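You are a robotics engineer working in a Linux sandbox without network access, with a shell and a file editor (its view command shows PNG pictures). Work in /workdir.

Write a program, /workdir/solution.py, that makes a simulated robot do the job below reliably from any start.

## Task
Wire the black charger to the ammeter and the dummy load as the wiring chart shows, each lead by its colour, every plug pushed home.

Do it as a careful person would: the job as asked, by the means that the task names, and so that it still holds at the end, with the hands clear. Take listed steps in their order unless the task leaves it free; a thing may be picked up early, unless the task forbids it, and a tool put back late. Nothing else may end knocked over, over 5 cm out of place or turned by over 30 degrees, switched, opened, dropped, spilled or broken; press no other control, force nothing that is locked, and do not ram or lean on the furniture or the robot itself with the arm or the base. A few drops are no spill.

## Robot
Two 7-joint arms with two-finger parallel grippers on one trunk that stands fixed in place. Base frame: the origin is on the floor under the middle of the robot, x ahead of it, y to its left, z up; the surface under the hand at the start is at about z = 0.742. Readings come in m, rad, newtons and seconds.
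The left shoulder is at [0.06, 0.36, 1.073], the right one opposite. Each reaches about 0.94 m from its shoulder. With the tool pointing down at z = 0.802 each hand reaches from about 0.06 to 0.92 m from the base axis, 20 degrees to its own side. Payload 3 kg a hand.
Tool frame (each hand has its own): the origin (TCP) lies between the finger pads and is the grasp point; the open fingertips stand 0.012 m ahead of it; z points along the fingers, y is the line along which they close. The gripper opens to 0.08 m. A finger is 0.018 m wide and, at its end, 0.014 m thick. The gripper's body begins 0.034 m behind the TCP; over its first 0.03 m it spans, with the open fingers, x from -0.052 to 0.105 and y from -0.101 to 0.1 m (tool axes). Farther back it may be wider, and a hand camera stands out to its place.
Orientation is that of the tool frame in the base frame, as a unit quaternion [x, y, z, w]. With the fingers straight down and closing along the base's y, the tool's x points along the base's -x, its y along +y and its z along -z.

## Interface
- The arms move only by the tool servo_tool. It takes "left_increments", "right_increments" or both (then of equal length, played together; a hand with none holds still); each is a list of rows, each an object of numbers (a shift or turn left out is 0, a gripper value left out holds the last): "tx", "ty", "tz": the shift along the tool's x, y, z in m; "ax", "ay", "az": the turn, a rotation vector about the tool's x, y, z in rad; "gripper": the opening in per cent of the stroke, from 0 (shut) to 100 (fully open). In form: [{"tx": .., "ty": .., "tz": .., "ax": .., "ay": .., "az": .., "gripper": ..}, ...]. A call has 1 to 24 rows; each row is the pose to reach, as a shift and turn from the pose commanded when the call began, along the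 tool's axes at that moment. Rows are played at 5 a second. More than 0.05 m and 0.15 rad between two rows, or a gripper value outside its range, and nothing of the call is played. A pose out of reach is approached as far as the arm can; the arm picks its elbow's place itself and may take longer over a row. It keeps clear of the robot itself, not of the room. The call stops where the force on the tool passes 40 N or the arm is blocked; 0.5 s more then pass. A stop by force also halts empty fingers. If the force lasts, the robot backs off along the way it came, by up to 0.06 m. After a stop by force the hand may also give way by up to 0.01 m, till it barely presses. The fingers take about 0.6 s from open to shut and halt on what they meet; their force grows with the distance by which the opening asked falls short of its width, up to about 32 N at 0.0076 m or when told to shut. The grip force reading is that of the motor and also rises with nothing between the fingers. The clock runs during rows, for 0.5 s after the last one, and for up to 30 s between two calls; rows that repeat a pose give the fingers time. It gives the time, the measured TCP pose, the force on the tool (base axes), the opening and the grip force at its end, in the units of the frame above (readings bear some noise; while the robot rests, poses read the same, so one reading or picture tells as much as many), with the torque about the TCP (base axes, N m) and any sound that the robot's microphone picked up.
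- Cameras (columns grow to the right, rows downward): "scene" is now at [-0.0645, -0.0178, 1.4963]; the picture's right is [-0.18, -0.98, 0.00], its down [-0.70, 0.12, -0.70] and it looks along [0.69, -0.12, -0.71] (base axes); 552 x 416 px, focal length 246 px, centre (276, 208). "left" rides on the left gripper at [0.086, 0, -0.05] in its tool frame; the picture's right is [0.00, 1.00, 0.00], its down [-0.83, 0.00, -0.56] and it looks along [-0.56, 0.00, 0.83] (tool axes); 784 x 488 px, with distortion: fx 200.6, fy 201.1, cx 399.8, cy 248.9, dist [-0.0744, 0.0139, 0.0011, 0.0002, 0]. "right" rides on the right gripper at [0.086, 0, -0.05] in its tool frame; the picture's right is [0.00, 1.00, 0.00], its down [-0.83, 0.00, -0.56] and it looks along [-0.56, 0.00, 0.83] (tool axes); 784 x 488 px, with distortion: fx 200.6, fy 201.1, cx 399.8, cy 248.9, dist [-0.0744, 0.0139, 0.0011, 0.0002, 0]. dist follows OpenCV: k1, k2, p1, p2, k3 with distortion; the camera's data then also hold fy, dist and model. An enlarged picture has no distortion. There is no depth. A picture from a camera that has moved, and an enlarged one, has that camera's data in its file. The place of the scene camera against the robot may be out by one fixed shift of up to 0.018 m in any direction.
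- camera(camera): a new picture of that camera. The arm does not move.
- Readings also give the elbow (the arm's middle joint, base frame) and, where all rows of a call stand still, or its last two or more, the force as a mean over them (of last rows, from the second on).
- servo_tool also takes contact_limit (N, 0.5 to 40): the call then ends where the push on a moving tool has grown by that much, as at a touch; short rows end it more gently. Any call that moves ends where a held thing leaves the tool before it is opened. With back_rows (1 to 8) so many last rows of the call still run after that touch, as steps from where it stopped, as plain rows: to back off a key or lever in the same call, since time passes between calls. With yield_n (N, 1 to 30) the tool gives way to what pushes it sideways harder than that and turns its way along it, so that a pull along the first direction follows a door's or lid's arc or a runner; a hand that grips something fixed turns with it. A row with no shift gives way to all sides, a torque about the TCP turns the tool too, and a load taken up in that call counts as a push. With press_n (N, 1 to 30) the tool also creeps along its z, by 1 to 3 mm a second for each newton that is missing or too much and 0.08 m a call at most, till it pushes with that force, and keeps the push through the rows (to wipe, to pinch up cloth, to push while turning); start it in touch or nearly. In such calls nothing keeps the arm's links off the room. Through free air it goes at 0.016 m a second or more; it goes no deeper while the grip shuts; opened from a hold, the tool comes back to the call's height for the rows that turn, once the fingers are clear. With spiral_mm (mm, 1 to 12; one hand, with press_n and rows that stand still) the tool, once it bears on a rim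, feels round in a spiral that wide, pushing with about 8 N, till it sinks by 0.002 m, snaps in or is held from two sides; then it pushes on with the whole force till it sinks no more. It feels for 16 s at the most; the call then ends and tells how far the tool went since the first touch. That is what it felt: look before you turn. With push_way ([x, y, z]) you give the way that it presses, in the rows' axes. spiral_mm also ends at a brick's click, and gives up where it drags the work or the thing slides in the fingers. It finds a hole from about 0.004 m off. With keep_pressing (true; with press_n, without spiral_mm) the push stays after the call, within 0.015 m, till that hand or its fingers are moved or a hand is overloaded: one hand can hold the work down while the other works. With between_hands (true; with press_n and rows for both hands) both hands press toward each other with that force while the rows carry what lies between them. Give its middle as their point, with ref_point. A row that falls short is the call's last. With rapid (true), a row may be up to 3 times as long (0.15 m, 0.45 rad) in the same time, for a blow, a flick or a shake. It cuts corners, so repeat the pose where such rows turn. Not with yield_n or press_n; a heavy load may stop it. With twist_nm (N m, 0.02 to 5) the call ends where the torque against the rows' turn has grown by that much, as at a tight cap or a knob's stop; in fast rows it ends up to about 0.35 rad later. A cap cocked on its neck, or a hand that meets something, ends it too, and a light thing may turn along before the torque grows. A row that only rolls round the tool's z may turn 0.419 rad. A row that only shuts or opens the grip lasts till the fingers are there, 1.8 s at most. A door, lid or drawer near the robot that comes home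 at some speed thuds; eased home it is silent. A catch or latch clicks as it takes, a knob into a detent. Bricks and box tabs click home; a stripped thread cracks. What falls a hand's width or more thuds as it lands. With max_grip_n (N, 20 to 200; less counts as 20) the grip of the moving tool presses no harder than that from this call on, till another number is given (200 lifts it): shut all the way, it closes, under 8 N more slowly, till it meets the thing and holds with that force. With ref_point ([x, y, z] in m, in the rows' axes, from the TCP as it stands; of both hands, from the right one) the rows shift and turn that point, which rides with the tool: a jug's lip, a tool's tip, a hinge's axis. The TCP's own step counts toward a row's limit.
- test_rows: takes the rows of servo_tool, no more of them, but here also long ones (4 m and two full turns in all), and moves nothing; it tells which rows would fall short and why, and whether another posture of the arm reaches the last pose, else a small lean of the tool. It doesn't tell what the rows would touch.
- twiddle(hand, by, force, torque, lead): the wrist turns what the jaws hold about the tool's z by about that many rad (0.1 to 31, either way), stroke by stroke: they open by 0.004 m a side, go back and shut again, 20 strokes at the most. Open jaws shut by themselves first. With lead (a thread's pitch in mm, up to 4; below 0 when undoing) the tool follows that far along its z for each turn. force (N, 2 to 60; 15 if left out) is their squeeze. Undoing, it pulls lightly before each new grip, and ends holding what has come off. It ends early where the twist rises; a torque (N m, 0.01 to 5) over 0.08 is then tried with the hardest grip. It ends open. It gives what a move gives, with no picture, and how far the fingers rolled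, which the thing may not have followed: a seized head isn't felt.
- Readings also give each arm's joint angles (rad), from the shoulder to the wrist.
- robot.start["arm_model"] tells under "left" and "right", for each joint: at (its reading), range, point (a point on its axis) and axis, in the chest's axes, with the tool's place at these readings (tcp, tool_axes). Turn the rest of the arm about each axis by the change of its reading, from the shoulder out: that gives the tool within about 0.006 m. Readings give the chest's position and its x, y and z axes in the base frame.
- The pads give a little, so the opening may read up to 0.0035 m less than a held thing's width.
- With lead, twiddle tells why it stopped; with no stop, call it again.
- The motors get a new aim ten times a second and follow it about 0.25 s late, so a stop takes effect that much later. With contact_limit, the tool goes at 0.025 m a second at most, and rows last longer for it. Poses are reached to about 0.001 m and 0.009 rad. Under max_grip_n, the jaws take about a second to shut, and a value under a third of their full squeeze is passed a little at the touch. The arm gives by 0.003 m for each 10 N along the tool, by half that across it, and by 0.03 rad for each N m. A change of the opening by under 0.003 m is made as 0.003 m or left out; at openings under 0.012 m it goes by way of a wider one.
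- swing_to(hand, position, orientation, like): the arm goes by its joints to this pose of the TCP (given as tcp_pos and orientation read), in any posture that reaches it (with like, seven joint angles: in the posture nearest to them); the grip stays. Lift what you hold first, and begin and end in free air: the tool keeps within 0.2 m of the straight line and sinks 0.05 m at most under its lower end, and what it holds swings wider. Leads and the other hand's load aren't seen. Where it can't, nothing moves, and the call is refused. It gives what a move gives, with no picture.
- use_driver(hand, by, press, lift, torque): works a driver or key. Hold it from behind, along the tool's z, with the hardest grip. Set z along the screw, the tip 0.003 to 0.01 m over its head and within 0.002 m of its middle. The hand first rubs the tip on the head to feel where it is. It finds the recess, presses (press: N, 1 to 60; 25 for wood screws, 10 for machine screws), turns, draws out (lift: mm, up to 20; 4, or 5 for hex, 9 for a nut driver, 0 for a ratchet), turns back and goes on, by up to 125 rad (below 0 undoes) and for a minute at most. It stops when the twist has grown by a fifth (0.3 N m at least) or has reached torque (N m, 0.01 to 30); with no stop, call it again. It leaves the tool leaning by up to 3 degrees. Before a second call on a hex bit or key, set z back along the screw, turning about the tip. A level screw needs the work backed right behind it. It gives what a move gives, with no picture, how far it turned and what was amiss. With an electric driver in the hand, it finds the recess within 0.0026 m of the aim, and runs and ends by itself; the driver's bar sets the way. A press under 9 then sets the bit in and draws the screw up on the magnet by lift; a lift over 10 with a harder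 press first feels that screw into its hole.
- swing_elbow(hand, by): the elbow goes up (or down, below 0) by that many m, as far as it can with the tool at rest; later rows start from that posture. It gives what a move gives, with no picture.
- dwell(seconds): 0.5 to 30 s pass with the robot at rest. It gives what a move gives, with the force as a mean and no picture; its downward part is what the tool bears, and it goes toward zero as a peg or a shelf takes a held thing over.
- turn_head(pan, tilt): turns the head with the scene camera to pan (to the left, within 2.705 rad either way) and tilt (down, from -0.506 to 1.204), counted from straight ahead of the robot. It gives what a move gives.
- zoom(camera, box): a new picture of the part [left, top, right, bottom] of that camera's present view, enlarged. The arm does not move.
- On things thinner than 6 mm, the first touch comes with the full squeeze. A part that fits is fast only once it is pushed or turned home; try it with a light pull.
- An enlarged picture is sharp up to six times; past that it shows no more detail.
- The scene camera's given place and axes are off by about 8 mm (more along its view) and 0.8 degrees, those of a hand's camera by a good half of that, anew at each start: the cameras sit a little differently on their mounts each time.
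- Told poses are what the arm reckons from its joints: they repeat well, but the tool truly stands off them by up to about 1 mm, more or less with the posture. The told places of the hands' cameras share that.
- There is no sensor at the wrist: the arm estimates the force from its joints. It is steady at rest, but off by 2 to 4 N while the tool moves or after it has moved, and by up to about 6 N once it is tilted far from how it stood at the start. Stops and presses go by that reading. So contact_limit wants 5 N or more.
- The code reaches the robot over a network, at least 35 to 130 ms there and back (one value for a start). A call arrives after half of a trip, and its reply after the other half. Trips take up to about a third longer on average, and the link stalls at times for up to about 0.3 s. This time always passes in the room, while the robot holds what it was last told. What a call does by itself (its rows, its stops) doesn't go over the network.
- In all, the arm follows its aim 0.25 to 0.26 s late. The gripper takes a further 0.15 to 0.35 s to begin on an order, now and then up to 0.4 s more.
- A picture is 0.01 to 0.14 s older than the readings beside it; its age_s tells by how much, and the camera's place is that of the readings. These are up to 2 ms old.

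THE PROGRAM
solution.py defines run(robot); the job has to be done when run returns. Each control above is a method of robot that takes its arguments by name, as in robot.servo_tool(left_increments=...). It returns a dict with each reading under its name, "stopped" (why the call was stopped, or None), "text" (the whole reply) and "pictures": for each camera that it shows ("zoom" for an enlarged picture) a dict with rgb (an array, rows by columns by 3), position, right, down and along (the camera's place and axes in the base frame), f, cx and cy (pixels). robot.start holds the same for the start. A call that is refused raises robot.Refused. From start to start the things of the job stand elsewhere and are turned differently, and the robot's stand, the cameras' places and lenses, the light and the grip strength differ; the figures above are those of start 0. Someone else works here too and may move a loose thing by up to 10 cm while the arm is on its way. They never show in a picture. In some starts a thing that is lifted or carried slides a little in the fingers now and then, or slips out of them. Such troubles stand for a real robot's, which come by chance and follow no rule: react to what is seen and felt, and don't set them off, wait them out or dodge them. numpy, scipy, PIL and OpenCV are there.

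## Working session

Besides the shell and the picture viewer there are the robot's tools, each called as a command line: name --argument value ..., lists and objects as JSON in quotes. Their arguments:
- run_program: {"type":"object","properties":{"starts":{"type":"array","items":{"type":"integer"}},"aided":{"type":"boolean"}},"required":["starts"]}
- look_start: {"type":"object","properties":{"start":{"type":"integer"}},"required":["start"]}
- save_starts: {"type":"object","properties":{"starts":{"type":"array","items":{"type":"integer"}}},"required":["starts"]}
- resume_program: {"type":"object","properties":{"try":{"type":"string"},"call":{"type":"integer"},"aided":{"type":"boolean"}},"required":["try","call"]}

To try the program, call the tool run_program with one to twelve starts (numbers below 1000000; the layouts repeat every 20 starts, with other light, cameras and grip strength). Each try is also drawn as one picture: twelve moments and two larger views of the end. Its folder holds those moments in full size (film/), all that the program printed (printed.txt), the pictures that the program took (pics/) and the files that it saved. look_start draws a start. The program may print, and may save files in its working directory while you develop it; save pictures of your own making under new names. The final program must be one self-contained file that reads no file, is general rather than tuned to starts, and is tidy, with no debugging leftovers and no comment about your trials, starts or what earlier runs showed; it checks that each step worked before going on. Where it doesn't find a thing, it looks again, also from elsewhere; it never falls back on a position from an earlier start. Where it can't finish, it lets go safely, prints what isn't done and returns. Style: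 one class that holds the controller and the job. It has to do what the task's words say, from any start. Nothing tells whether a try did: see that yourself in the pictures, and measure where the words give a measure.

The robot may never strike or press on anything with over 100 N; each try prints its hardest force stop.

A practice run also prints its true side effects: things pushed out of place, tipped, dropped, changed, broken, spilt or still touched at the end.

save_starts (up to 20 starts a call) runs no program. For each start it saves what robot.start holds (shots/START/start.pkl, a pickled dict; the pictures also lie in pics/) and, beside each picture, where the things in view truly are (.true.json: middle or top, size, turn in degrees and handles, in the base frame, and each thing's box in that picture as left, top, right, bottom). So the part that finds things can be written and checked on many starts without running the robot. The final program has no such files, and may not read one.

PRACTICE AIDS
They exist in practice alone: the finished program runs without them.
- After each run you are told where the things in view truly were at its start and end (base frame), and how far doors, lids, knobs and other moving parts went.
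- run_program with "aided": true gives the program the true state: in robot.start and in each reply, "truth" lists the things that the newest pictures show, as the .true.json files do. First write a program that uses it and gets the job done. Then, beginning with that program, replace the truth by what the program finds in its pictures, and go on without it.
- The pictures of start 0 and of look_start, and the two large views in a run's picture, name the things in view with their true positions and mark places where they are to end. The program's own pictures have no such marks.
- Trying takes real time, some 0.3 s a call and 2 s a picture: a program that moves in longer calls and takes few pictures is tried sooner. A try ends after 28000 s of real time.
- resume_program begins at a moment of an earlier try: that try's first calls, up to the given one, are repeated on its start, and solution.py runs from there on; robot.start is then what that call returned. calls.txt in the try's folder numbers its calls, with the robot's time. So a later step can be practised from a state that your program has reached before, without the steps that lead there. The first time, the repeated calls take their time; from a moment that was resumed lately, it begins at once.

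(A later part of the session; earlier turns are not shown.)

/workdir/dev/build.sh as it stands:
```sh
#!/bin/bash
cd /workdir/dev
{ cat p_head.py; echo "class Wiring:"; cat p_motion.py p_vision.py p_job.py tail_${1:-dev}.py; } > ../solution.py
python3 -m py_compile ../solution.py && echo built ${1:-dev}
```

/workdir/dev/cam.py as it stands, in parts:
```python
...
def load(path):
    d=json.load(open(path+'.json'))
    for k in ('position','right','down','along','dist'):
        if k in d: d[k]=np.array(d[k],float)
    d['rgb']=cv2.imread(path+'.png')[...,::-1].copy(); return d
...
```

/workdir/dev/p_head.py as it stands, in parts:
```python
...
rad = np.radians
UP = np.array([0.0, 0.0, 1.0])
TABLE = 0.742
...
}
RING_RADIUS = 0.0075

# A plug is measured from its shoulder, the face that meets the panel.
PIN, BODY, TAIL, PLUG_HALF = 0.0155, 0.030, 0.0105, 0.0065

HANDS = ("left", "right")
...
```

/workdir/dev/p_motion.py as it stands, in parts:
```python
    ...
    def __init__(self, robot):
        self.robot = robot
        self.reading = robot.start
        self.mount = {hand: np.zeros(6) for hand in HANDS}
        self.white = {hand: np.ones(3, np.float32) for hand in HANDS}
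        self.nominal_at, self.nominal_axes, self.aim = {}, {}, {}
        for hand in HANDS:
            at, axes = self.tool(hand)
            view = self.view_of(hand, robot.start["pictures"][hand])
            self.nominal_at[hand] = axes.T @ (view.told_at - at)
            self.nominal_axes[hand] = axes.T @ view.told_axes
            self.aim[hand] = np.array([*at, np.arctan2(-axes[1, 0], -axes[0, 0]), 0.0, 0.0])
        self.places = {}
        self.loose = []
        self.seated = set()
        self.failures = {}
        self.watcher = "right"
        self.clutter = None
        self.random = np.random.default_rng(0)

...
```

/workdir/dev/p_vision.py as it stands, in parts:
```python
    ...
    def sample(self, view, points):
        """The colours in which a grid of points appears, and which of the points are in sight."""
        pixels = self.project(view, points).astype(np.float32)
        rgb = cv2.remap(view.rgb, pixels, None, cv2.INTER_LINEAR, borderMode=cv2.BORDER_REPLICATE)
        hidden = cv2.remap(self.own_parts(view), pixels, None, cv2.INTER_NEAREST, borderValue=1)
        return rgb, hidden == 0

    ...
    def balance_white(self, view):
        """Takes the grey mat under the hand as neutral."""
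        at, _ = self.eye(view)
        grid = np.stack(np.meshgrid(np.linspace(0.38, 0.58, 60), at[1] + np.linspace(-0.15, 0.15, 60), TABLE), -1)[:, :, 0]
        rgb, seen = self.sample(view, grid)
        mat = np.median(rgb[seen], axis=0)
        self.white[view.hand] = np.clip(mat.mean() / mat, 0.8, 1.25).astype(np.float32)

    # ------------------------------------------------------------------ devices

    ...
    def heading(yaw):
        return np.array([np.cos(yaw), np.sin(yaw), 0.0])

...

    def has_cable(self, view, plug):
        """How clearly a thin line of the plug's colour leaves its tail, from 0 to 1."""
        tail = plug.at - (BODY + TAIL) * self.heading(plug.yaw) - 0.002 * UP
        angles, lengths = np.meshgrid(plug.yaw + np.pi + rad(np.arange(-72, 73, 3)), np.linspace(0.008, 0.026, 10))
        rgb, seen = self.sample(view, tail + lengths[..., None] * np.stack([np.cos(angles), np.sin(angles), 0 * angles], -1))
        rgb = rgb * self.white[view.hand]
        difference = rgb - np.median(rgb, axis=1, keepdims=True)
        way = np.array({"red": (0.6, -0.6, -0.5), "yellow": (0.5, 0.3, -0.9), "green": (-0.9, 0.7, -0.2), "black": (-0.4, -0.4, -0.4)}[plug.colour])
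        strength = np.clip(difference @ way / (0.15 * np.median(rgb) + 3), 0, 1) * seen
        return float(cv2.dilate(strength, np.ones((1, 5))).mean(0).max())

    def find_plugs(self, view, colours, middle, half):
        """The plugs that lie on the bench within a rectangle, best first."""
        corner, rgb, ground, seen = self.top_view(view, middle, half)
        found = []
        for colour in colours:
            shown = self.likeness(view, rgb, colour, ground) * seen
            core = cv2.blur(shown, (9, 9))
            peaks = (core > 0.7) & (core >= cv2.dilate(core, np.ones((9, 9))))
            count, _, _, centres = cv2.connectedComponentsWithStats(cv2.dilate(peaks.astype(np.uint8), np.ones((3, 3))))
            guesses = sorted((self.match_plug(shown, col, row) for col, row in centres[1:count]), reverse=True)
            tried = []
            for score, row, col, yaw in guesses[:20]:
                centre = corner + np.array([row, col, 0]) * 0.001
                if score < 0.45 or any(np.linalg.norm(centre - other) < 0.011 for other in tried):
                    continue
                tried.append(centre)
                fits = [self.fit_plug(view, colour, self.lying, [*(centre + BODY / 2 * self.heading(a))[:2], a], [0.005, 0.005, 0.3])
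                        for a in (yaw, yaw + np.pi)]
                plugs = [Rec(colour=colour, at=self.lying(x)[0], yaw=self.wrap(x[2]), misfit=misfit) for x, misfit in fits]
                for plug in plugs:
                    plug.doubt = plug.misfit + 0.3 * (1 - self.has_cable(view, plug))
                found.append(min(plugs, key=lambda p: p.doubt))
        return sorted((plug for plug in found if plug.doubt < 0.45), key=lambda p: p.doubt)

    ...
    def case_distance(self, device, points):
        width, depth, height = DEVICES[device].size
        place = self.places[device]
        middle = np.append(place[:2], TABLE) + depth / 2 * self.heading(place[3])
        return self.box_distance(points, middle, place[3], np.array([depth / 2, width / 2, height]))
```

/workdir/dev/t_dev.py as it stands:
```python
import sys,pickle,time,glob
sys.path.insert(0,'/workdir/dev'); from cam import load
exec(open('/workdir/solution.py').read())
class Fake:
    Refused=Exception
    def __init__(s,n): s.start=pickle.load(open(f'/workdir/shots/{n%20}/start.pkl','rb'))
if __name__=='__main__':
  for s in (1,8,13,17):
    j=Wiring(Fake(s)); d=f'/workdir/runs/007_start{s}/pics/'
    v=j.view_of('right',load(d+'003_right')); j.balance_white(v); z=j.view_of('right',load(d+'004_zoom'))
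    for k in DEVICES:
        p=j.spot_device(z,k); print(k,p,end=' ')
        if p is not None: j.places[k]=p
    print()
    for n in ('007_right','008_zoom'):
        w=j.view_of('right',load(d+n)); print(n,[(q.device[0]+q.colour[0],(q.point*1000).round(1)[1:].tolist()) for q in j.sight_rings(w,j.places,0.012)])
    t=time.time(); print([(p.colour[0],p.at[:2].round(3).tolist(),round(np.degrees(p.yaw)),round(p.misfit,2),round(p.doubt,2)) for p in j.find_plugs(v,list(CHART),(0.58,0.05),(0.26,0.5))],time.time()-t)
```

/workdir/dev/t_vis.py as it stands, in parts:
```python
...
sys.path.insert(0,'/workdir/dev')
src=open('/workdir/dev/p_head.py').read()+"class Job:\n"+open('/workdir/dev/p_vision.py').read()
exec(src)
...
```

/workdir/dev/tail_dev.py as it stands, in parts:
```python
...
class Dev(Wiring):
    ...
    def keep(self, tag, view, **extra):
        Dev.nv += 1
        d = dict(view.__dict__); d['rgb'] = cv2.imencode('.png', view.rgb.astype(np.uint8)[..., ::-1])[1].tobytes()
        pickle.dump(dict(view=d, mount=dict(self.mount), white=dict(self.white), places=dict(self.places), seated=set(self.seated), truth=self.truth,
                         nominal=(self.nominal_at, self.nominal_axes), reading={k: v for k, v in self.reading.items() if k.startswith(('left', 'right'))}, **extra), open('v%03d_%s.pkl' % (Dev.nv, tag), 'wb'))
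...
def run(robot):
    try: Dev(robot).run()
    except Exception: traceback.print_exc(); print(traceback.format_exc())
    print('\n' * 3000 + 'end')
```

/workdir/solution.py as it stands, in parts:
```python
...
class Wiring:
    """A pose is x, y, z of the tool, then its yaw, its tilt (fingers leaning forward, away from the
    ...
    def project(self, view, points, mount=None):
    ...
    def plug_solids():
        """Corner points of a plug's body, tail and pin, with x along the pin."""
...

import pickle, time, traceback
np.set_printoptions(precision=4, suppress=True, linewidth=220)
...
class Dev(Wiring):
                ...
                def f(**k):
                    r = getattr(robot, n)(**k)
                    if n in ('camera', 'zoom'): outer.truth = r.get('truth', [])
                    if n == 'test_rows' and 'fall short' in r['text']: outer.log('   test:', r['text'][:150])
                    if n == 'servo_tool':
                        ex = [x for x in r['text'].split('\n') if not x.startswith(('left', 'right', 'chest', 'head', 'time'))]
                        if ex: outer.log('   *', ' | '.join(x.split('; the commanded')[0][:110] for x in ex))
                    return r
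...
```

View /workdir/pics/ov.png

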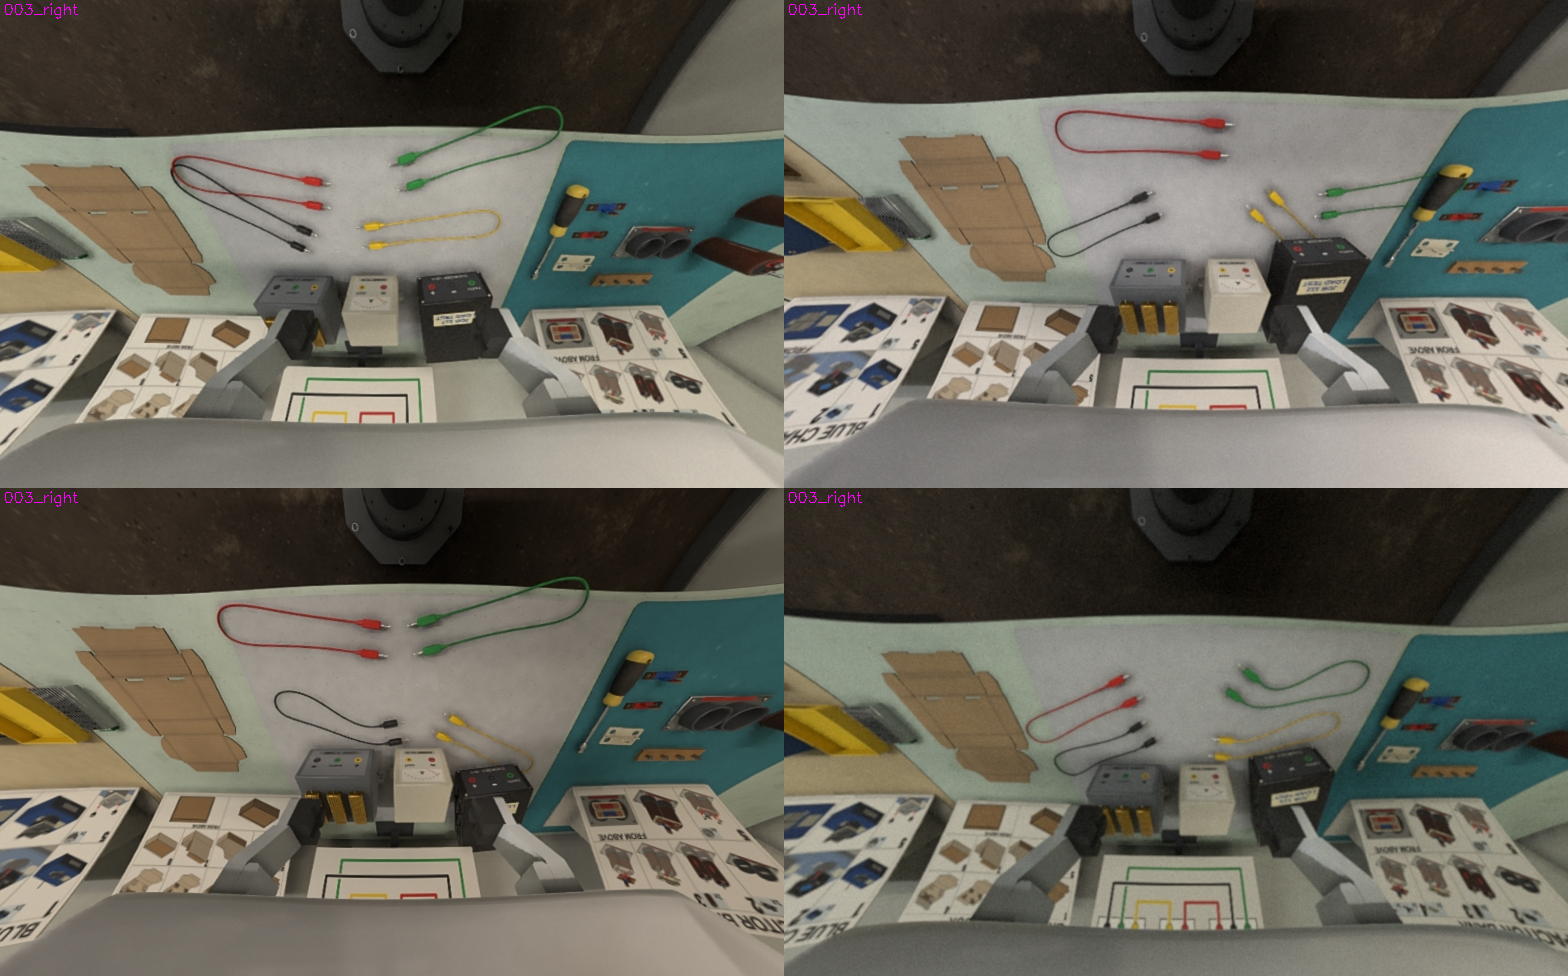

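```bash
cd /workdir && python3 - <<'E'
import re
s=open('dev/p_vision.py').read()
a=s.index('    def has_cable'); b=s.index('    def find_plugs')
s=s[:a]+'''    def has_cable(self, view, plug):
        """How clearly a thin line of the plug's colour leaves its tail, from 0 to 1."""
        tail = plug.at - (BODY + TAIL) * self.heading(plug.yaw) - 0.003 * UP
        angles, lengths = np.meshgrid(plug.yaw + np.pi + rad(np.arange(-72, 73, 3)), np.linspace(0.006, 0.03, 13))
        along = np.stack([np.cos(angles), np.sin(angles), 0 * angles], -1)
        (left, _), (line, seen), (right, _) = (self.sample(view, tail + lengths[..., None] * along + aside * np.cross(UP, along))
                                               for aside in (-0.005, 0, 0.005))
        way = self.white[view.hand] * CABLE_TINT[plug.colour]
        ridge = np.minimum((line - left) @ way, (line - right) @ way)
        strength = np.clip(ridge / (0.2 * np.median(left + right) / 2 + 3), 0, 1) * seen
        return float(cv2.dilate(strength, np.ones((1, 5))).mean(0).max())

    def on_bench(self, view, plug):
        """The share of a plug's surroundings that has the bench's pale, even colour."""
        along, across = np.meshgrid(np.linspace(-0.045, 0.02, 14), [-0.02, -0.016, -0.012, 0.012, 0.016, 0.02])
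        points = plug.at + along[..., None] * self.heading(plug.yaw) + across[..., None] * self.heading(plug.yaw + np.pi / 2)
        rgb = self.sample(view, points)[0] * self.white[view.hand]
        pale = (np.ptp(rgb, axis=-1) < 0.25 * rgb.max(-1)) & (rgb.max(-1) > 0.45 * self.mat_light[view.hand])
        return float(pale.mean())

'''+s[b:]
s=s.replace("plug.doubt = plug.misfit + 0.3 * (1 - self.has_cable(view, plug))",
 "plug.doubt = plug.misfit + 0.25 * (1 - self.has_cable(view, plug)) + max(0.7 - self.on_bench(view, plug), 0)")
s=s.replace("        self.white[view.hand] = np.clip(mat.mean() / mat, 0.8, 1.25).astype(np.float32)\n",
 "        self.white[view.hand] = np.clip(mat.mean() / mat, 0.8, 1.25).astype(np.float32)\n        self.mat_light[view.hand] = float(mat.mean())\n")
open('dev/p_vision.py','w').write(s)
s=open('dev/p_motion.py').read()
s=s.replace("        self.nominal_at, self","        self.mat_light = dict.fromkeys(HANDS, 150.0)\n        self.nominal_at, self")
open('dev/p_motion.py','w').write(s)
s=open('dev/p_head.py').read()
s=s.replace("RING_RADIUS = 0.0075\n","RING_RADIUS = 0.0075\n# How a thin cable shifts the red, green and blue of the bench behind it.\nCABLE_TINT = {\"red\": (0.6, -0.6, -0.5), \"yellow\": (0.5, 0.3, -0.9), \"green\": (-0.9, 0.7, -0.3), \"black\": (-0.4, -0.4, -0.4)}\n")
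open('dev/p_head.py','w').write(s)
s=open('dev/tail_dev.py').read()
s=s.replace("white=dict(self.white),","white=dict(self.white), mat_light=dict(self.mat_light),")
open('dev/tail_dev.py','w').write(s)
s=open('dev/t_dev.py').read()
s=s.replace("round(p.doubt,2))","round(j.has_cable(v,p),2),round(j.on_bench(v,p),2),round(p.doubt,2))")
open('dev/t_dev.py','w').write(s)
E
dev/build.sh && python3 dev/t_dev.py | grep -v '^00'
```

```text
built dev
charger [0.6944 0.094  0.784  0.135 ] ammeter [ 0.7019 -0.0793  0.784   0.0154] load [ 0.7037 -0.2549  0.784   0.0083] 
[('y', [0.571, -0.089], -83, 0.08, 0.99, 1.0, 0.08), ('r', [0.482, -0.159], 80, 0.11, 1.0, 1.0, 0.11), ('y', [0.617, -0.083], -83, 0.09, 0.88, 1.0, 0.12), ('g', [0.449, -0.022], -71, 0.13, 1.0, 1.0, 0.13), ('r', [0.527, -0.167], 79, 0.13, 1.0, 1.0, 0.13), ('g', [0.492, -0.007], -70, 0.16, 1.0, 1.0, 0.16), ('b', [0.585, -0.201], 61, 0.21, 1.0, 1.0, 0.21), ('b', [0.625, -0.226], 58, 0.22, 1.0, 1.0, 0.22)] 1.6934518814086914
charger [0.5963 0.2469 0.784  0.0669] ammeter [0.6524 0.0846 0.784  0.0033] load [ 0.6521 -0.0888  0.784   0.0017] 
[('r', [0.393, 0.042], 87, 0.08, 1.0, 1.0, 0.08), ('r', [0.439, 0.039], 86, 0.1, 1.0, 1.0, 0.1), ('y', [0.502, 0.139], -129, 0.1, 1.0, 1.0, 0.1), ('y', [0.537, 0.11], -129, 0.08, 0.9, 1.0, 0.11), ('b', [0.506, -0.086], 114, 0.19, 1.0, 1.0, 0.19), ('g', [0.499, 0.247], -82, 0.2, 1.0, 1.0, 0.2), ('g', [0.544, 0.254], -82, 0.22, 0.97, 1.0, 0.23), ('b', [0.547, -0.068], 114, 0.25, 1.0, 1.0, 0.25)] 2.1346206665039062
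charger [0.7096 0.1869 0.784  0.1594] ammeter [0.6551 0.0229 0.784  0.0155] load [ 0.6561 -0.15    0.784   0.0021] 
[('r', [0.412, -0.049], 83, 0.09, 1.0, 1.0, 0.09), ('r', [0.457, -0.055], 82, 0.1, 1.0, 1.0, 0.1), ('y', [0.575, 0.081], -118, 0.09, 0.93, 1.0, 0.1), ('g', [0.408, 0.008], -75, 0.11, 1.0, 1.0, 0.11), ('y', [0.615, 0.06], -118, 0.08, 0.83, 1.0, 0.12), ('g', [0.452, 0.02], -75, 0.14, 1.0, 1.0, 0.14), ('b', [0.588, -0.025], 102, 0.22, 1.0, 1.0, 0.22), ('b', [0.633, -0.015], 102, 0.25, 1.0, 1.0, 0.25)] 2.3880932331085205
charger [0.6628 0.2019 0.784  0.223 ] ammeter [ 0.7042  0.0271  0.784  -0.0028] load [ 0.7035 -0.1486  0.784  -0.0036] 
[('r', [0.497, -0.129], 113, 0.12, 1.0, 1.0, 0.12), ('r', [0.539, -0.11], 113, 0.14, 1.0, 1.0, 0.14), ('g', [0.482, 0.088], -124, 0.16, 0.99, 1.0, 0.16), ('g', [0.52, 0.062], -125, 0.19, 0.96, 1.0, 0.2), ('y', [0.63, 0.057], -96, 0.12, 0.54, 1.0, 0.23), ('y', [0.677, 0.052], -95, 0.12, 0.42, 0.88, 0.26), ('b', [0.593, -0.108], 124, 0.29, 1.0, 1.0, 0.29), ('b', [0.631, -0.083], 125, 0.31, 1.0, 1.0, 0.31)] 1.4654793739318848
```

run_program --starts '[1]' --aided true

```text
start 1: the program ran to its end; ended at 3 s after 1 calls; force stops 0; side effects: none; picture: runs/008_start1/film.png
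truly, at the start (base frame, m): red test lead middle [0.475, -0.313, 0.744]; red banana plug middle [0.482, -0.163, 0.748], turned -92.0 degrees; red banana plug middle [0.527, -0.172, 0.748], turned -70.0 degrees; black test lead middle [0.52, -0.341, 0.745]; black banana plug middle [0.582, -0.205, 0.748], turned -39.0 degrees; black banana plug middle [0.621, -0.23, 0.748], turned -105.0 degrees; yellow test lead middle [0.579, 0.077, 0.744]; yellow banana plug middle [0.572, -0.073, 0.748], turned -83.0 degrees; yellow banana plug middle [0.618, -0.068, 0.748], turned -84.0 degrees; green test lead middle [0.421, 0.141, 0.742]; green banana plug middle [0.447, -0.007, 0.748], turned -65.0 degrees; green banana plug middle [0.491, 0.008, 0.748], turned -2.0 degrees; nut spinner middle [0.6, 0.312, 0.757], turned 0.0 degrees; brown return box left front ear middle [0.507, -0.5, 0.741], turned to -0.0 degrees (shut 90.0, open 0.0); brown return box left side middle [0.576, -0.499, 0.741], turned to 0.0 degrees (shut 90.0, open 0.0); tested charger middle [0.825, 0.115, 0.786], turned -83.0 degrees
truly, at the end (base frame, m): red test lead middle [0.475, -0.313, 0.744]; red banana plug middle [0.482, -0.163, 0.748], turned -92.0 degrees; red banana plug middle [0.527, -0.172, 0.748], turned -70.0 degrees; black test lead middle [0.52, -0.341, 0.745]; black banana plug middle [0.582, -0.205, 0.748], turned -39.0 degrees; black banana plug middle [0.621, -0.23, 0.748], turned -105.0 degrees; yellow test lead middle [0.579, 0.077, 0.744]; yellow banana plug middle [0.572, -0.073, 0.748], turned -83.0 degrees; yellow banana plug middle [0.618, -0.068, 0.748], turned -84.0 degrees; green test lead middle [0.421, 0.141, 0.742]; green banana plug middle [0.447, -0.007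, 0.748], turned -65.0 degrees; green banana plug middle [0.491, 0.008, 0.748], turned -2.0 degrees; blue bus bar middle [0.53, 0.405, 0.755], turned 93.0 degrees; brown return box left front ear middle [0.507, -0.5, 0.741], turned to -0.0 degrees (shut 90.0, open 0.0); brown return box left side middle [0.576, -0.499, 0.741], turned to 0.0 degrees (shut 90.0, open 0.0); brown stud capacitor middle [0.53, 0.72, 0.79], turned -102.0 degrees
truly, parts that move: brown return box left front ear turns from 90 (shut) to 0 (open) degrees: -0 at the start, -0 to -0 on the way, -0 at the end; brown return box left side turns from 90 (shut) to 0 (open) degrees: 0 at the start, 0 to 0 on the way, 0 at the end
























































































































































































































































































































































































































































































































































































































































































































































































































































































































































































































































































































































































































































































































































































































































































































































































































































































































































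







































































































































































































































































































































































































































































































































































































































































































































































































































end
```

```bash
cd /workdir && grep -v '^$' runs/008_start1/printed.txt | head -40; cat runs/008_start1/calls.txt | cut -c1-300
```

```text
Traceback (most recent call last):
  File "solution.py", line 1061, in run
    try: Dev(robot).run()
         ~~~~~~~~~~~~~~^^
  File "solution.py", line 964, in run
    self.find_devices()
    ~~~~~~~~~~~~~~~~~^^
  File "solution.py", line 1022, in find_devices
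    self.tag = 'dev'; super().find_devices(); self.log('devices', self.places)
                      ~~~~~~~~~~~~~~~~~~~~^^
  File "solution.py", line 617, in find_devices
    self.travel(hand, self.camera_pose(hand, (x, y, TABLE + 0.30), 0, rad(15)), opening=0.08)
    ~~~~~~~~~~~^^^^^^^^^^^^^^^^^^^^^^^^^^^^^^^^^^^^^^^^^^^^^^^^^^^^^^^^^^^^^^^^^^^^^^^^^^^^^^
  File "solution.py", line 249, in travel
    self.move(hand, *self.route(hand, self.here(hand), goal, width), opening=opening, step=step)
                     ~~~~~~~~~~^^^^^^^^^^^^^^^^^^^^^^^^^^^^^^^^^^^^
  File "solution.py", line 241, in route
    if all(self.clearance(pose, opening, ignore) > 0.012 for pose in self.between([a, b], 0.02, 0.15)[:-1]):
       ~~~^^^^^^^^^^^^^^^^^^^^^^^^^^^^^^^^^^^^^^^^^^^^^^^^^^^^^^^^^^^^^^^^^^^^^^^^^^^^^^^^^^^^^^^^^^^^^^^^^
  File "solution.py", line 241, in <genexpr>
    if all(self.clearance(pose, opening, ignore) > 0.012 for pose in self.between([a, b], 0.02, 0.15)[:-1]):
           ~~~~~~~~~~~~~~^^^^^^^^^^^^^^^^^^^^^^^
  File "solution.py", line 227, in clearance
    least = min(rest[:, 2].min() - TABLE, *(self.case_distance(device, points).min() for device in self.places))
TypeError: 'numpy.float64' object is not iterable
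Traceback (most recent call last):
  File "solution.py", line 1061, in run
    try: Dev(robot).run()
         ~~~~~~~~~~~~~~^^
  File "solution.py", line 964, in run
    self.find_devices()
    ~~~~~~~~~~~~~~~~~^^
  File "solution.py", line 1022, in find_devices
    self.tag = 'dev'; super().find_devices(); self.log('devices', self.places)
                      ~~~~~~~~~~~~~~~~~~~~^^
  File "solution.py", line 617, in find_devices
    self.travel(hand, self.camera_pose(hand, (x, y, TABLE + 0.30), 0, rad(15)), opening=0.08)
    ~~~~~~~~~~~^^^^^^^^^^^^^^^^^^^^^^^^^^^^^^^^^^^^^^^^^^^^^^^^^^^^^^^^^^^^^^^^^^^^^^^^^^^^^^
  File "solution.py", line 249, in travel
    self.move(hand, *self.route(hand, self.here(hand), goal, width), opening=opening, step=step)
1 2.9 s servo_tool
```

```bash
cd /workdir && python3 - <<'E'
s=open('dev/p_motion.py').read()
s=s.replace("least = min(rest[:, 2].min() - TABLE, *(self.case_distance(device, points).min() for device in self.places))","least = min([rest[:, 2].min() - TABLE] + [self.case_distance(device, points).min() for device in self.places])")
open('dev/p_motion.py','w').write(s)
s=open('dev/tail_dev.py').read()
s=s.replace("traceback.print_exc(); print(traceback.format_exc())","print('\\n'.join(l for l in traceback.format_exc().split('\\n') if '^' not in l and '~~' not in l))")
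open('dev/tail_dev.py','w').write(s)
E
dev/build.sh
```

```text
built dev
```

run_program --starts '[1]' --aided true

```text
start 1: the program ran to its end; ended at 752 s after 452 calls; force stops 0; side effects: none; picture: runs/009_start1/film.png
truly, at the start (base frame, m): red test lead middle [0.475, -0.313, 0.744]; red banana plug middle [0.482, -0.163, 0.748], turned -92.0 degrees; red banana plug middle [0.527, -0.172, 0.748], turned -70.0 degrees; black test lead middle [0.52, -0.341, 0.745]; black banana plug middle [0.582, -0.205, 0.748], turned -39.0 degrees; black banana plug middle [0.621, -0.23, 0.748], turned -105.0 degrees; yellow test lead middle [0.579, 0.077, 0.744]; yellow banana plug middle [0.572, -0.073, 0.748], turned -83.0 degrees; yellow banana plug middle [0.618, -0.068, 0.748], turned -84.0 degrees; green test lead middle [0.421, 0.141, 0.742]; green banana plug middle [0.447, -0.007, 0.748], turned -65.0 degrees; green banana plug middle [0.491, 0.008, 0.748], turned -2.0 degrees; nut spinner middle [0.6, 0.312, 0.757], turned 0.0 degrees; brown return box left front ear middle [0.507, -0.5, 0.741], turned to -0.0 degrees (shut 90.0, open 0.0); brown return box left side middle [0.576, -0.499, 0.741], turned to 0.0 degrees (shut 90.0, open 0.0); tested charger middle [0.825, 0.115, 0.786], turned -83.0 degrees
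truly, at the end (base frame, m): red test lead middle [0.6, -0.078, 0.765]; red banana plug middle [0.693, -0.051, 0.784], turned 78.0 degrees; red banana plug middle [0.694, 0.054, 0.784], turned 83.0 degrees; black test lead middle [0.513, -0.307, 0.744]; black banana plug middle [0.586, -0.155, 0.751], turned 134.0 degrees; black banana plug middle [0.621, -0.23, 0.748], turned -73.0 degrees; yellow test lead middle [0.617, -0.104, 0.765]; yellow banana plug middle [0.693, -0.099, 0.784], turned 77.0 degrees; yellow banana plug middle [0.693, -0.206, 0.784], turned 131.0 degrees; green test lead middle [0.421, 0.141, 0.742]; green banana plug middle [0.447, -0.007, 0.748], turned -65.0 degrees; green banana plug middle [0.491, 0.008, 0.748], turned 10.0 degrees; brown return box inner wall middle [0.463, -0.6, 0.741], turned to 0.0 degrees (shut 90.0, open 0.0); brown return box left front ear middle [0.507, -0.5, 0.741], turned to -0.0 degrees (shut 90.0, open 0.0); brown return box wall top middle [0.485, -0.6, 0.741], turned to -0.0 degrees (shut 90.0, open 0.0); brown return box front wall middle [0.508, -0.6, 0.741], turned to -0.0 degrees (shut 90.0, open 0.0)
truly, parts that move: brown return box left front ear turns from 90 (shut) to 0 (open) degrees: -0 at the start, -0 to -0 on the way, -0 at the end; brown return box left side turns from 90 (shut) to 0 (open) degrees: 0 at the start, 0 to 0 on the way, 0 at the end; brown return box left back ear turns from 90 (shut) to 0 (open) degrees: 0 at the start, 0 to 0 on the way, 0 at the end; brown return box left lid wing turns from 90 (shut) to 0 (open) degrees: 0 at the start, 0 to 0 on the way, 0 at the end; brown return box inner wall turns from 90 (shut) to 0 (open) degrees: 0 at the start, 0 to 0 on the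 way, 0 at the end; brown return box wall top turns from 90 (shut) to 0 (open) degrees: -0 at the start, -0 to -0 on the way, -0 at the end; brown return box front wall turns from 90 (shut) to 0 (open) degrees: -0 at the start, -0 to -0 on the way, -0 at the end

























































































































































































































































































































































































































































































































































































































































































































































































































































































































































































































































































































































































































































































































































































































































































































































































































































































































































































































































































































































































































































































































































































































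






































































































































































































































































































































































end
```

```bash
cd /workdir; grep -v '^$' runs/009_start1/printed.txt | cut -c1-330 | head -75
```

```text
[   6.0] devices {'charger': array([0.6939, 0.0938, 0.784 , 0.1373]), 'ammeter': array([ 0.7015, -0.0793,  0.784 ,  0.0205]), 'load': array([ 0.7038, -0.2552,  0.784 ,  0.0113])}
[  41.6] calibrated {'charger': array([0.6988, 0.0985, 0.7832, 0.125 ]), 'ammeter': array([ 0.7047, -0.0756,  0.7837,  0.0015]), 'load': array([ 0.7049, -0.2504,  0.7843,  0.0068])} {'left': array([-0.0041,  0.0014, -0.0009, -0.0002,  0.0074,  0.0011]), 'right': array([ 0.0012,  0.0012,  0.0015, -0.004 ,  0.0081,  0.0033])}
[  41.6]   n 53 rms mm [0.2921 0.1823] max 0.7578445498562443
[  43.8] look 0 r(0.485,-0.154,79|0.07 e4) r(0.530,-0.163,78|0.09 e3) y(0.619,-0.079,-82|0.08 e1) y(0.574,-0.084,-83|0.09 e1) b(0.627,-0.221,58|0.18 e2) b(0.587,-0.197,61|0.18 e3) g(0.451,-0.018,-70|0.09 e1) g(0.495,-0.003,-70|0.11 e1) []
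[  43.8] MOVE wire yellow left ammeter cost 0.45 [[0.571, -0.063, 0.758, -83.481, 31.0, 0.0], [0.683, -0.1, 0.793, 0.088, 31.0, 0.0]] 1.9s
[  57.5]   picked err [-0.6  1.5] hold [21.0033 -9.2    30.8867] w 0.0124 grip 30.6
[  61.4]   hold was [21.0033 -9.2    30.8867] true [22.4 -9.2 31.2] -0.1 w 0.0124
[  63.8]    * the left tool went since the first touch: [0.0115, -0.0001, 0.0003] | heard: snap | stopped in row 5 (left hand): it sank and bears again, or is held from two sides
[  67.9]   INSERT snapped True off [-0.5  0.2  0.7] F [-1.9  0.3 -1.9]
[  75.8] look 0 r(0.484,-0.154,79|0.08 e4) r(0.529,-0.163,79|0.08 e3) y(0.618,-0.080,-86|0.16 e1) b(0.626,-0.221,58|0.19 e2) b(0.587,-0.197,61|0.19 e3) g(0.451,-0.018,-70|0.08 e1) g(0.495,-0.003,-70|0.09 e1) []
[  75.8]    test: right hand would fall short: row 1, 2, 3, 4, 5 (row 1: the arm would meet the other arm; short by 0.159 m and 0.052 rad; no clear posture reaches the 
[  75.8] MOVE rake yellow left  cost -0.27 [[0.643, -0.062, 0.757, 0.0, 12.0, 0.0], [0.593, -0.062, 0.757, 0.0, 12.0, 0.0]] 3.0s
[  75.8]   rake beyond 0.02
[  93.2] look 0 r(0.485,-0.155,79|0.08 e4) r(0.530,-0.163,78|0.08 e3) y(0.565,-0.073,-122|0.15 e1) b(0.587,-0.197,60|0.19 e3) b(0.626,-0.222,58|0.20 e3) g(0.451,-0.018,-70|0.08 e0) g(0.495,-0.003,-70|0.09 e1) []
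[  93.2] MOVE relay yellow left  cost 1.11 [[0.57, -0.064, 0.757, -122.832, -20.0, 0.0], [0.537, -0.098, 0.757, -45.0, -20.0, 0.0]] 2.2s
[ 104.3]    * stopped in row 5 (left hand): the force on the tool changed by as much as was asked
Trying again: something is in the way of the fingers at the yellow plug
[ 115.4] look 0 r(0.484,-0.154,79|0.08 e4) r(0.529,-0.163,78|0.09 e3) y(0.563,-0.072,-125|0.13 e1) b(0.587,-0.196,60|0.19 e2) b(0.626,-0.221,58|0.20 e2) g(0.451,-0.018,-70|0.08 e1) g(0.494,-0.003,-70|0.10 e1) []
[ 115.4] MOVE relay yellow left  cost 1.05 [[0.57, -0.064, 0.757, -125.992, -20.0, 0.0], [0.537, -0.098, 0.757, -45.0, -20.0, 0.0]] 1.8s
[ 126.4]    * stopped in row 5 (left hand): the force on the tool changed by as much as was asked
Trying again: something is in the way of the fingers at the yellow plug
[ 137.4] look 0 r(0.530,-0.163,79|0.08 e3) r(0.485,-0.154,79|0.08 e4) y(0.563,-0.074,-133|0.15 e0) b(0.627,-0.221,58|0.18 e2) b(0.587,-0.197,60|0.19 e3) g(0.451,-0.018,-70|0.08 e1) g(0.495,-0.003,-69|0.12 e1) []
[ 137.4] MOVE relay yellow left  cost 0.84 [[0.574, -0.062, 0.756, -133.07, 8.0, 0.0], [0.493, -0.064, 0.756, -45.0, 8.0, 0.0]] 2.4s
[ 173.6]   picked err [5.9 6.2] hold [17.1208 -7.4     8.3251] w 0.0124 grip 29.8
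[ 185.9] look 0 r(0.529,-0.163,79|0.08 e3) r(0.484,-0.154,79|0.09 e4) y(0.479,-0.058,144|0.10 e3) b(0.587,-0.196,60|0.19 e2) b(0.626,-0.221,58|0.19 e2) g(0.451,-0.018,-70|0.09 e1) g(0.495,-0.003,-69|0.11 e1) []
[ 185.9]    test: right hand would fall short: row 3, 4, 5, 6 (row 3: the arm would meet the other arm; short by 0.055 m and 0.262 rad; another posture of the arm reach
[ 185.9]    test: left hand would fall short: row 4, 5, 6, 7 (row 4: joint 2, 7 at its end (1 is at the shoulder); short by 0.006 m and 0.593 rad; another posture of th
[ 185.9] MOVE relay yellow left  cost 0.41 [[0.49, -0.066, 0.756, -35.705, 8.0, 0.0], [0.455, -0.115, 0.756, -135.0, 8.0, 0.0]] 6.3s
[ 197.7]   picked err [ 1.2 -1.8] hold [-12.7845  -7.2      8.0537] w 0.0124 grip 29.8
[ 202.4]    * stopped in row 5 (left hand): the force on the tool changed by as much as was asked
[ 213.3] look 0 r(0.529,-0.163,79|0.08 e3) r(0.484,-0.154,79|0.25 e3) y(0.727,-0.107,0|0.15 e23) b(0.626,-0.221,58|0.19 e2) b(0.587,-0.197,60|0.20 e3) g(0.451,-0.018,-70|0.08 e1) g(0.494,-0.003,-69|0.12 e1) []
[ 213.3] no move for yellow
[ 213.3]    test: right hand would fall short: row 5, 6, 7 (row 5: the arm would meet the other arm; short by 0.043 m and 0.192 rad; no clear posture reaches the last p
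[ 213.3]    test: right hand would fall short: row 5, 6, 7 (row 5: the arm would meet the other arm; short by 0.038 m and 0.157 rad; no clear posture reaches the last p
[ 213.3]    test: right hand would fall short: row 5, 6, 7 (row 5: the arm would meet the other arm; short by 0.015 m and 0.105 rad; another posture of the arm reaches 
[ 213.3]    test: right hand would fall short: row 6, 7 (row 6: the arm would meet the other arm; short by 0.119 m and 0.768 rad; another posture of the arm reaches the
[ 213.3] MOVE relay red left  cost 0.56 [[0.526, -0.182, 0.757, -100.725, -20.0, 0.0], [0.611, -0.06, 0.757, -135.0, -20.0, 0.0]] 7.5s
[ 227.6]   picked err [-0.7 -2.8] hold [-19.5553  -8.7    -20.0892] w 0.0124 grip 30.7
[ 231.0]    * stopped in row 5 (left hand): the force on the tool changed by as much as was asked
[ 242.3] look 0 r(0.625,-0.045,50|0.11 e3) r(0.485,-0.154,76|0.27 e4) y(0.457,-0.102,80|0.16 e4) b(0.626,-0.222,58|0.18 e3) b(0.587,-0.197,62|0.20 e3) g(0.451,-0.018,-70|0.08 e0) g(0.494,-0.003,-69|0.12 e1) []
[ 242.3] MOVE wire yellow right load cost 0.60 [[0.454, -0.122, 0.758, 80.045, 27.0, 0.0], [0.684, -0.207, 0.793, 0.392, 27.0, 0.0]] 2.8s
[ 260.2]   picked err [1.  0.7] hold [21.2415 -9.4    27.0737] w 0.0124 grip 29.7
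[ 266.5]   hold was [21.2415 -9.4    27.0737] true [19.6 -8.3 26.3] 0.6 w 0.0124
[ 267.9]    * the right tool went since the first touch: [0.0149, 0.0005, 0.0002] | heard: snap | stopped in row 5 (right hand): it sank and bears again, or is held from two sides
[ 272.1]   INSERT snapped True off [ 2.8  0.2 -1.4] F [-4.9 -1.7 -1.4]
[ 280.2] look 0 r(0.486,-0.154,73|0.07 e4) r(0.625,-0.045,51|0.11 e4) b(0.587,-0.196,62|0.19 e2) b(0.627,-0.221,58|0.22 e2) g(0.451,-0.018,-69|0.09 e1) g(0.494,-0.003,-70|0.14 e1) []
[ 280.2]    test: left hand would fall short: row 2, 3, 4, 5, 6 (row 2: the arm would meet the other arm; short by 0.155 m and 0.244 rad; another posture of the arm rea
[ 280.2] MOVE wire red right charger cost 0.23 [[0.612, -0.062, 0.758, 51.974, 27.0, 0.0], [0.684, 0.052, 0.792, 7.164, 27.0, 0.0]] 2.6s
Trying again: there is no room to grip the red plug
[ 294.8] look 0 r(0.486,-0.154,73|0.07 e4) r(0.625,-0.045,52|0.10 e4) b(0.588,-0.196,62|0.19 e2) b(0.627,-0.221,58|0.22 e2) g(0.451,-0.018,-69|0.10 e1) g(0.495,-0.003,-70|0.13 e1) []
[ 294.8]    test: left hand would fall short: row 2, 3, 4, 5, 6 (row 2: the arm would meet the other arm; short by 0.155 m and 0.244 rad; another posture of the arm rea
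[ 294.8] MOVE wire red right charger cost 0.24 [[0.612, -0.062, 0.758, 52.003, 27.0, 0.0], [0.684, 0.052, 0.792, 7.164, 27.0, 0.0]] 2.8s
[ 306.4]   picked err [-0.5 -2.7] hold [19.9301 -9.2    26.9934] w 0.0124 grip 30.0
[ 309.3]   hold was [19.9301 -9.2    26.9934] true [22.  -9.5 27.9] -0.1 w 0.0124
[ 311.7]    * the right tool went since the first touch: [0.0129, 0.0012, 0.0001] | heard: snap | stopped in row 5 (right hand): it sank and bears again, or is held from two sides
[ 316.1]   INSERT snapped True off [ 1.  -0.2  0.8] F [-5.5 -1.5  1.6]
[ 324.1] look 0 r(0.486,-0.153,66|0.07 e4) b(0.604,-0.180,46|0.17 e3) b(0.627,-0.221,58|0.22 e2) g(0.451,-0.018,-69|0.10 e1) g(0.494,-0.003,-70|0.13 e1) []
[ 324.1] MOVE wire red right ammeter cost 0.43 [[0.478, -0.173, 0.758, 66.508, 31.0, 0.0], [0.683, -0.052, 0.793, 0.088, 31.0, 0.0]] 1.2s
[ 337.8]   picked err [ 0.4 -3.1] hold [21.098  -9.7    31.1042] w 0.0124 grip 29.8
[ 341.5]   hold was [21.098  -9.7    31.1042] true [ 21.6 -13.5  25.2] 0.0 w 0.0122
[ 342.9]    * the right tool went since the first touch: [0.0118, 0.0004, 0.0003] | heard: snap | stopped in row 5 (right hand): it sank and bears again, or is held from two sides
[ 347.5]   INSERT snapped True off [ 1.5  0.5 -0.2] F [-2.2 -1.6 -1. ]
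[ 355.5] look 0 b(0.596,-0.150,35|0.17 e2) b(0.627,-0.221,58|0.20 e2) g(0.451,-0.018,-69|0.10 e1) g(0.494,-0.003,-70|0.13 e1) []
[ 355.5]    test: right hand would fall short: row 5, 6 (row 5: joint 1 at its end (1 is at the shoulder); short by 0.011 m and 0.035 rad; another posture of the arm re
[ 355.5] MOVE wire black right load cost 0.30 [[0.615, -0.239, 0.758, 58.506, 31.0, 0.0], [0.684, -0.295, 0.794, 0.392, 31.0, 0.0]] 3.0s
Trying again: the black plug isn't where it was seen
[ 370.0] look 0 b(0.596,-0.150,36|0.16 e2) b(0.627,-0.221,58|0.21 e2) g(0.451,-0.018,-70|0.09 e1) g(0.495,-0.003,-69|0.13 e1) []
[ 370.0]    test: right hand would fall short: row 5, 6 (row 5: joint 1 at its end (1 is at the shoulder); short by 0.011 m and 0.035 rad; another posture of the arm re
[ 370.0] MOVE wire black right load cost 0.30 [[0.616, -0.239, 0.758, 58.207, 31.0, 0.0], [0.684, -0.295, 0.794, 0.392, 31.0, 0.0]] 3.0s
Trying again: the black plug isn't where it was seen
[ 384.5] look 0 b(0.596,-0.150,36|0.17 e2) b(0.627,-0.221,57|0.21 e2) g(0.451,-0.017,-69|0.09 e1) g(0.494,-0.003,-70|0.13 e1) []
[ 384.5]    test: right hand would fall short: row 5, 6 (row 5: joint 1 at its end (1 is at the shoulder); short by 0.011 m and 0.035 rad; another posture of the arm re
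[ 384.5] MOVE wire black right load cost 0.30 [[0.616, -0.239, 0.758, 57.98, 31.0, 0.0], [0.684, -0.295, 0.794, 0.392, 31.0, 0.0]] 2.6s
Trying again: the black plug isn't where it was seen
[ 399.0] look 0 b(0.596,-0.150,35|0.17 e2) b(0.627,-0.221,58|0.21 e1) g(0.451,-0.018,-69|0.10 e1) g(0.494,-0.003,-69|0.13 e2) []
```

View /workdir/runs/009_start1/film.png

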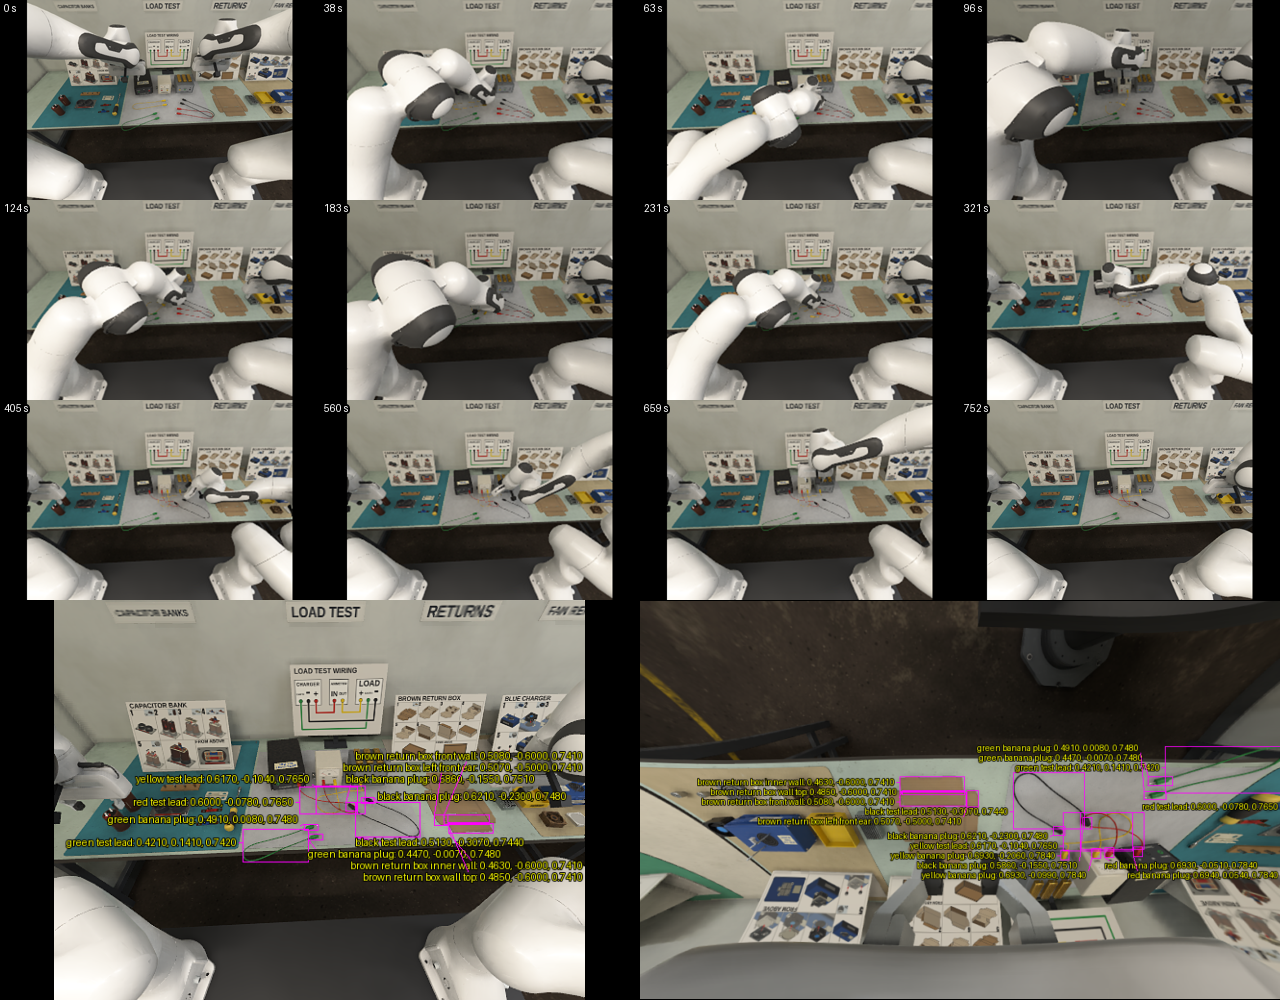

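```bash
cd /workdir && cat > dev/lv.py <<'E'
import sys,pickle,time,glob,re
exec(open('/workdir/solution.py').read().split('import pickle, time, traceback')[0])
np.set_printoptions(precision=4, suppress=True, linewidth=220)
class Fake:
    Refused=Exception
    def __init__(s,n): s.start=pickle.load(open(f'/workdir/shots/{n%20}/start.pkl','rb'))
_F={}
def lv(f):
    d=pickle.load(open(f,'rb')); n=int(re.search(r'start(\d+)',f).group(1))%20
    if n not in _F: _F[n]=Fake(n)
    j=Wiring(_F[n]); v=Rec(**d['view']); v.rgb=cv2.imdecode(np.frombuffer(v.rgb,np.uint8),1)[...,::-1].astype(np.float32)
    j.mount=d['mount']; j.white=d['white']; j.places=d['places']; j.seated=d['seated']; j.nominal_at,j.nominal_axes=d['nominal']
    j.mat_light=d.get('mat_light',j.mat_light); j.reading=dict(j.reading,**d['reading'])
    return j,v,d
def bgr(v): return np.ascontiguousarray(v.rgb[...,::-1].astype(np.uint8))
def draw(j,v,im,at,axes,col=(255,0,255),s=1):
    for so in j.plug_solids():
        h=cv2.convexHull(((j.project(v,at+so@axes.T)+0.5)*s*16-8).astype(np.int32)); cv2.polylines(im,[h],True,col,1,cv2.LINE_AA,4)
def sheet(ims,out,cols=3,W=520,names=None):
    ims=[cv2.resize(i,None,fx=W/i.shape[1],fy=W/i.shape[1],interpolation=cv2.INTER_AREA if W<i.shape[1] else cv2.INTER_CUBIC) for i in ims]
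    H=max(i.shape[0] for i in ims); S=np.zeros(((len(ims)+cols-1)//cols*H,cols*W,3),np.uint8)
    for k,i in enumerate(ims):
        if names: cv2.putText(i,names[k],(3,14),0,0.5,(255,0,255),1)
        S[k//cols*H:k//cols*H+i.shape[0],k%cols*W:k%cols*W+min(W,i.shape[1])]=i[:,:W]
    cv2.imwrite(out,S)
def V(run,pat='*'):
    return sorted(glob.glob(f'/workdir/runs/{run}/v{pat}.pkl'))
if __name__=='__main__':
    # lv.py run cols W n n n
    run=sys.argv[1]; fs=[V(run,'%03d_*'%int(n))[0] for n in sys.argv[4:]]
    sheet([bgr(lv(f)[1]) for f in fs],'/workdir/pics/s.png',int(sys.argv[2]),int(sys.argv[3]),[f.split('/')[-1][:-4] for f in fs])
E
ls runs/009_start1/ | grep pkl | sed 's/.pkl//' | tr '\n' ' ' | cut -c1-1100; du -sh runs/009_start1; df -h /workdir | tail -1
```

```text
v001_dev v002_devZ v003_cal v004_cal v005_cal v006_cal v007_cal v008_cal v009_cal v010_cal v011_cal v012_cal v013_ov v014_ovZ v015_pickZ v016_holdZ v017_ov v018_ovZ v019_ov v020_ovZ v021_pickZ v022_ov v023_ovZ v024_pickZ v025_ov v026_ovZ v027_pickZ v028_pickZ v029_pickZ v030_ov v031_ovZ v032_pickZ v033_ov v034_ovZ v035_pickZ v036_ov v037_ovZ v038_pickZ v039_holdZ v040_ov v041_ovZ v042_pickZ v043_ov v044_ovZ v045_pickZ v046_holdZ v047_ov v048_ovZ v049_pickZ v050_holdZ v051_ov v052_ovZ v053_pickZ v054_ov v055_ovZ v056_pickZ v057_ov v058_ovZ v059_pickZ v060_ov v061_ovZ v062_pickZ v063_ov v064_ovZ v065_pickZ v066_ov v067_ovZ v068_pickZ v069_ov v070_ovZ v071_pickZ v072_ov v073_ovZ v074_pickZ v075_ov v076_ovZ v077_pickZ v078_ov v079_ovZ v080_pickZ v081_ov v082_ovZ v083_pickZ v084_ov v085_ovZ v086_pickZ v087_ov v088_ovZ v089_pickZ v090_ov v091_ovZ v092_pickZ v093_ov v094_ovZ v095_pickZ v096_ov v097_ovZ v098_pickZ v099_ov v100_ovZ v101_pickZ v102_ov v103_ovZ v104_pickZ v105_ov v106_ovZ v107_pickZ v108_ov v109_ovZ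 v110_pickZ v111_ov v112_ovZ v113_pickZ v114_ov v115_ovZ v116_pickZ v117_ov v118
138M	runs/009_start1
/dev/vda        252G  1.7G   80G   3% /
```

```bash
cd /workdir && python3 dev/lv.py 009_start1 4 400 15 16 21 27 28 29 30 32 33 35 38 39 45 46 50 53
```

```text
(no output)
```

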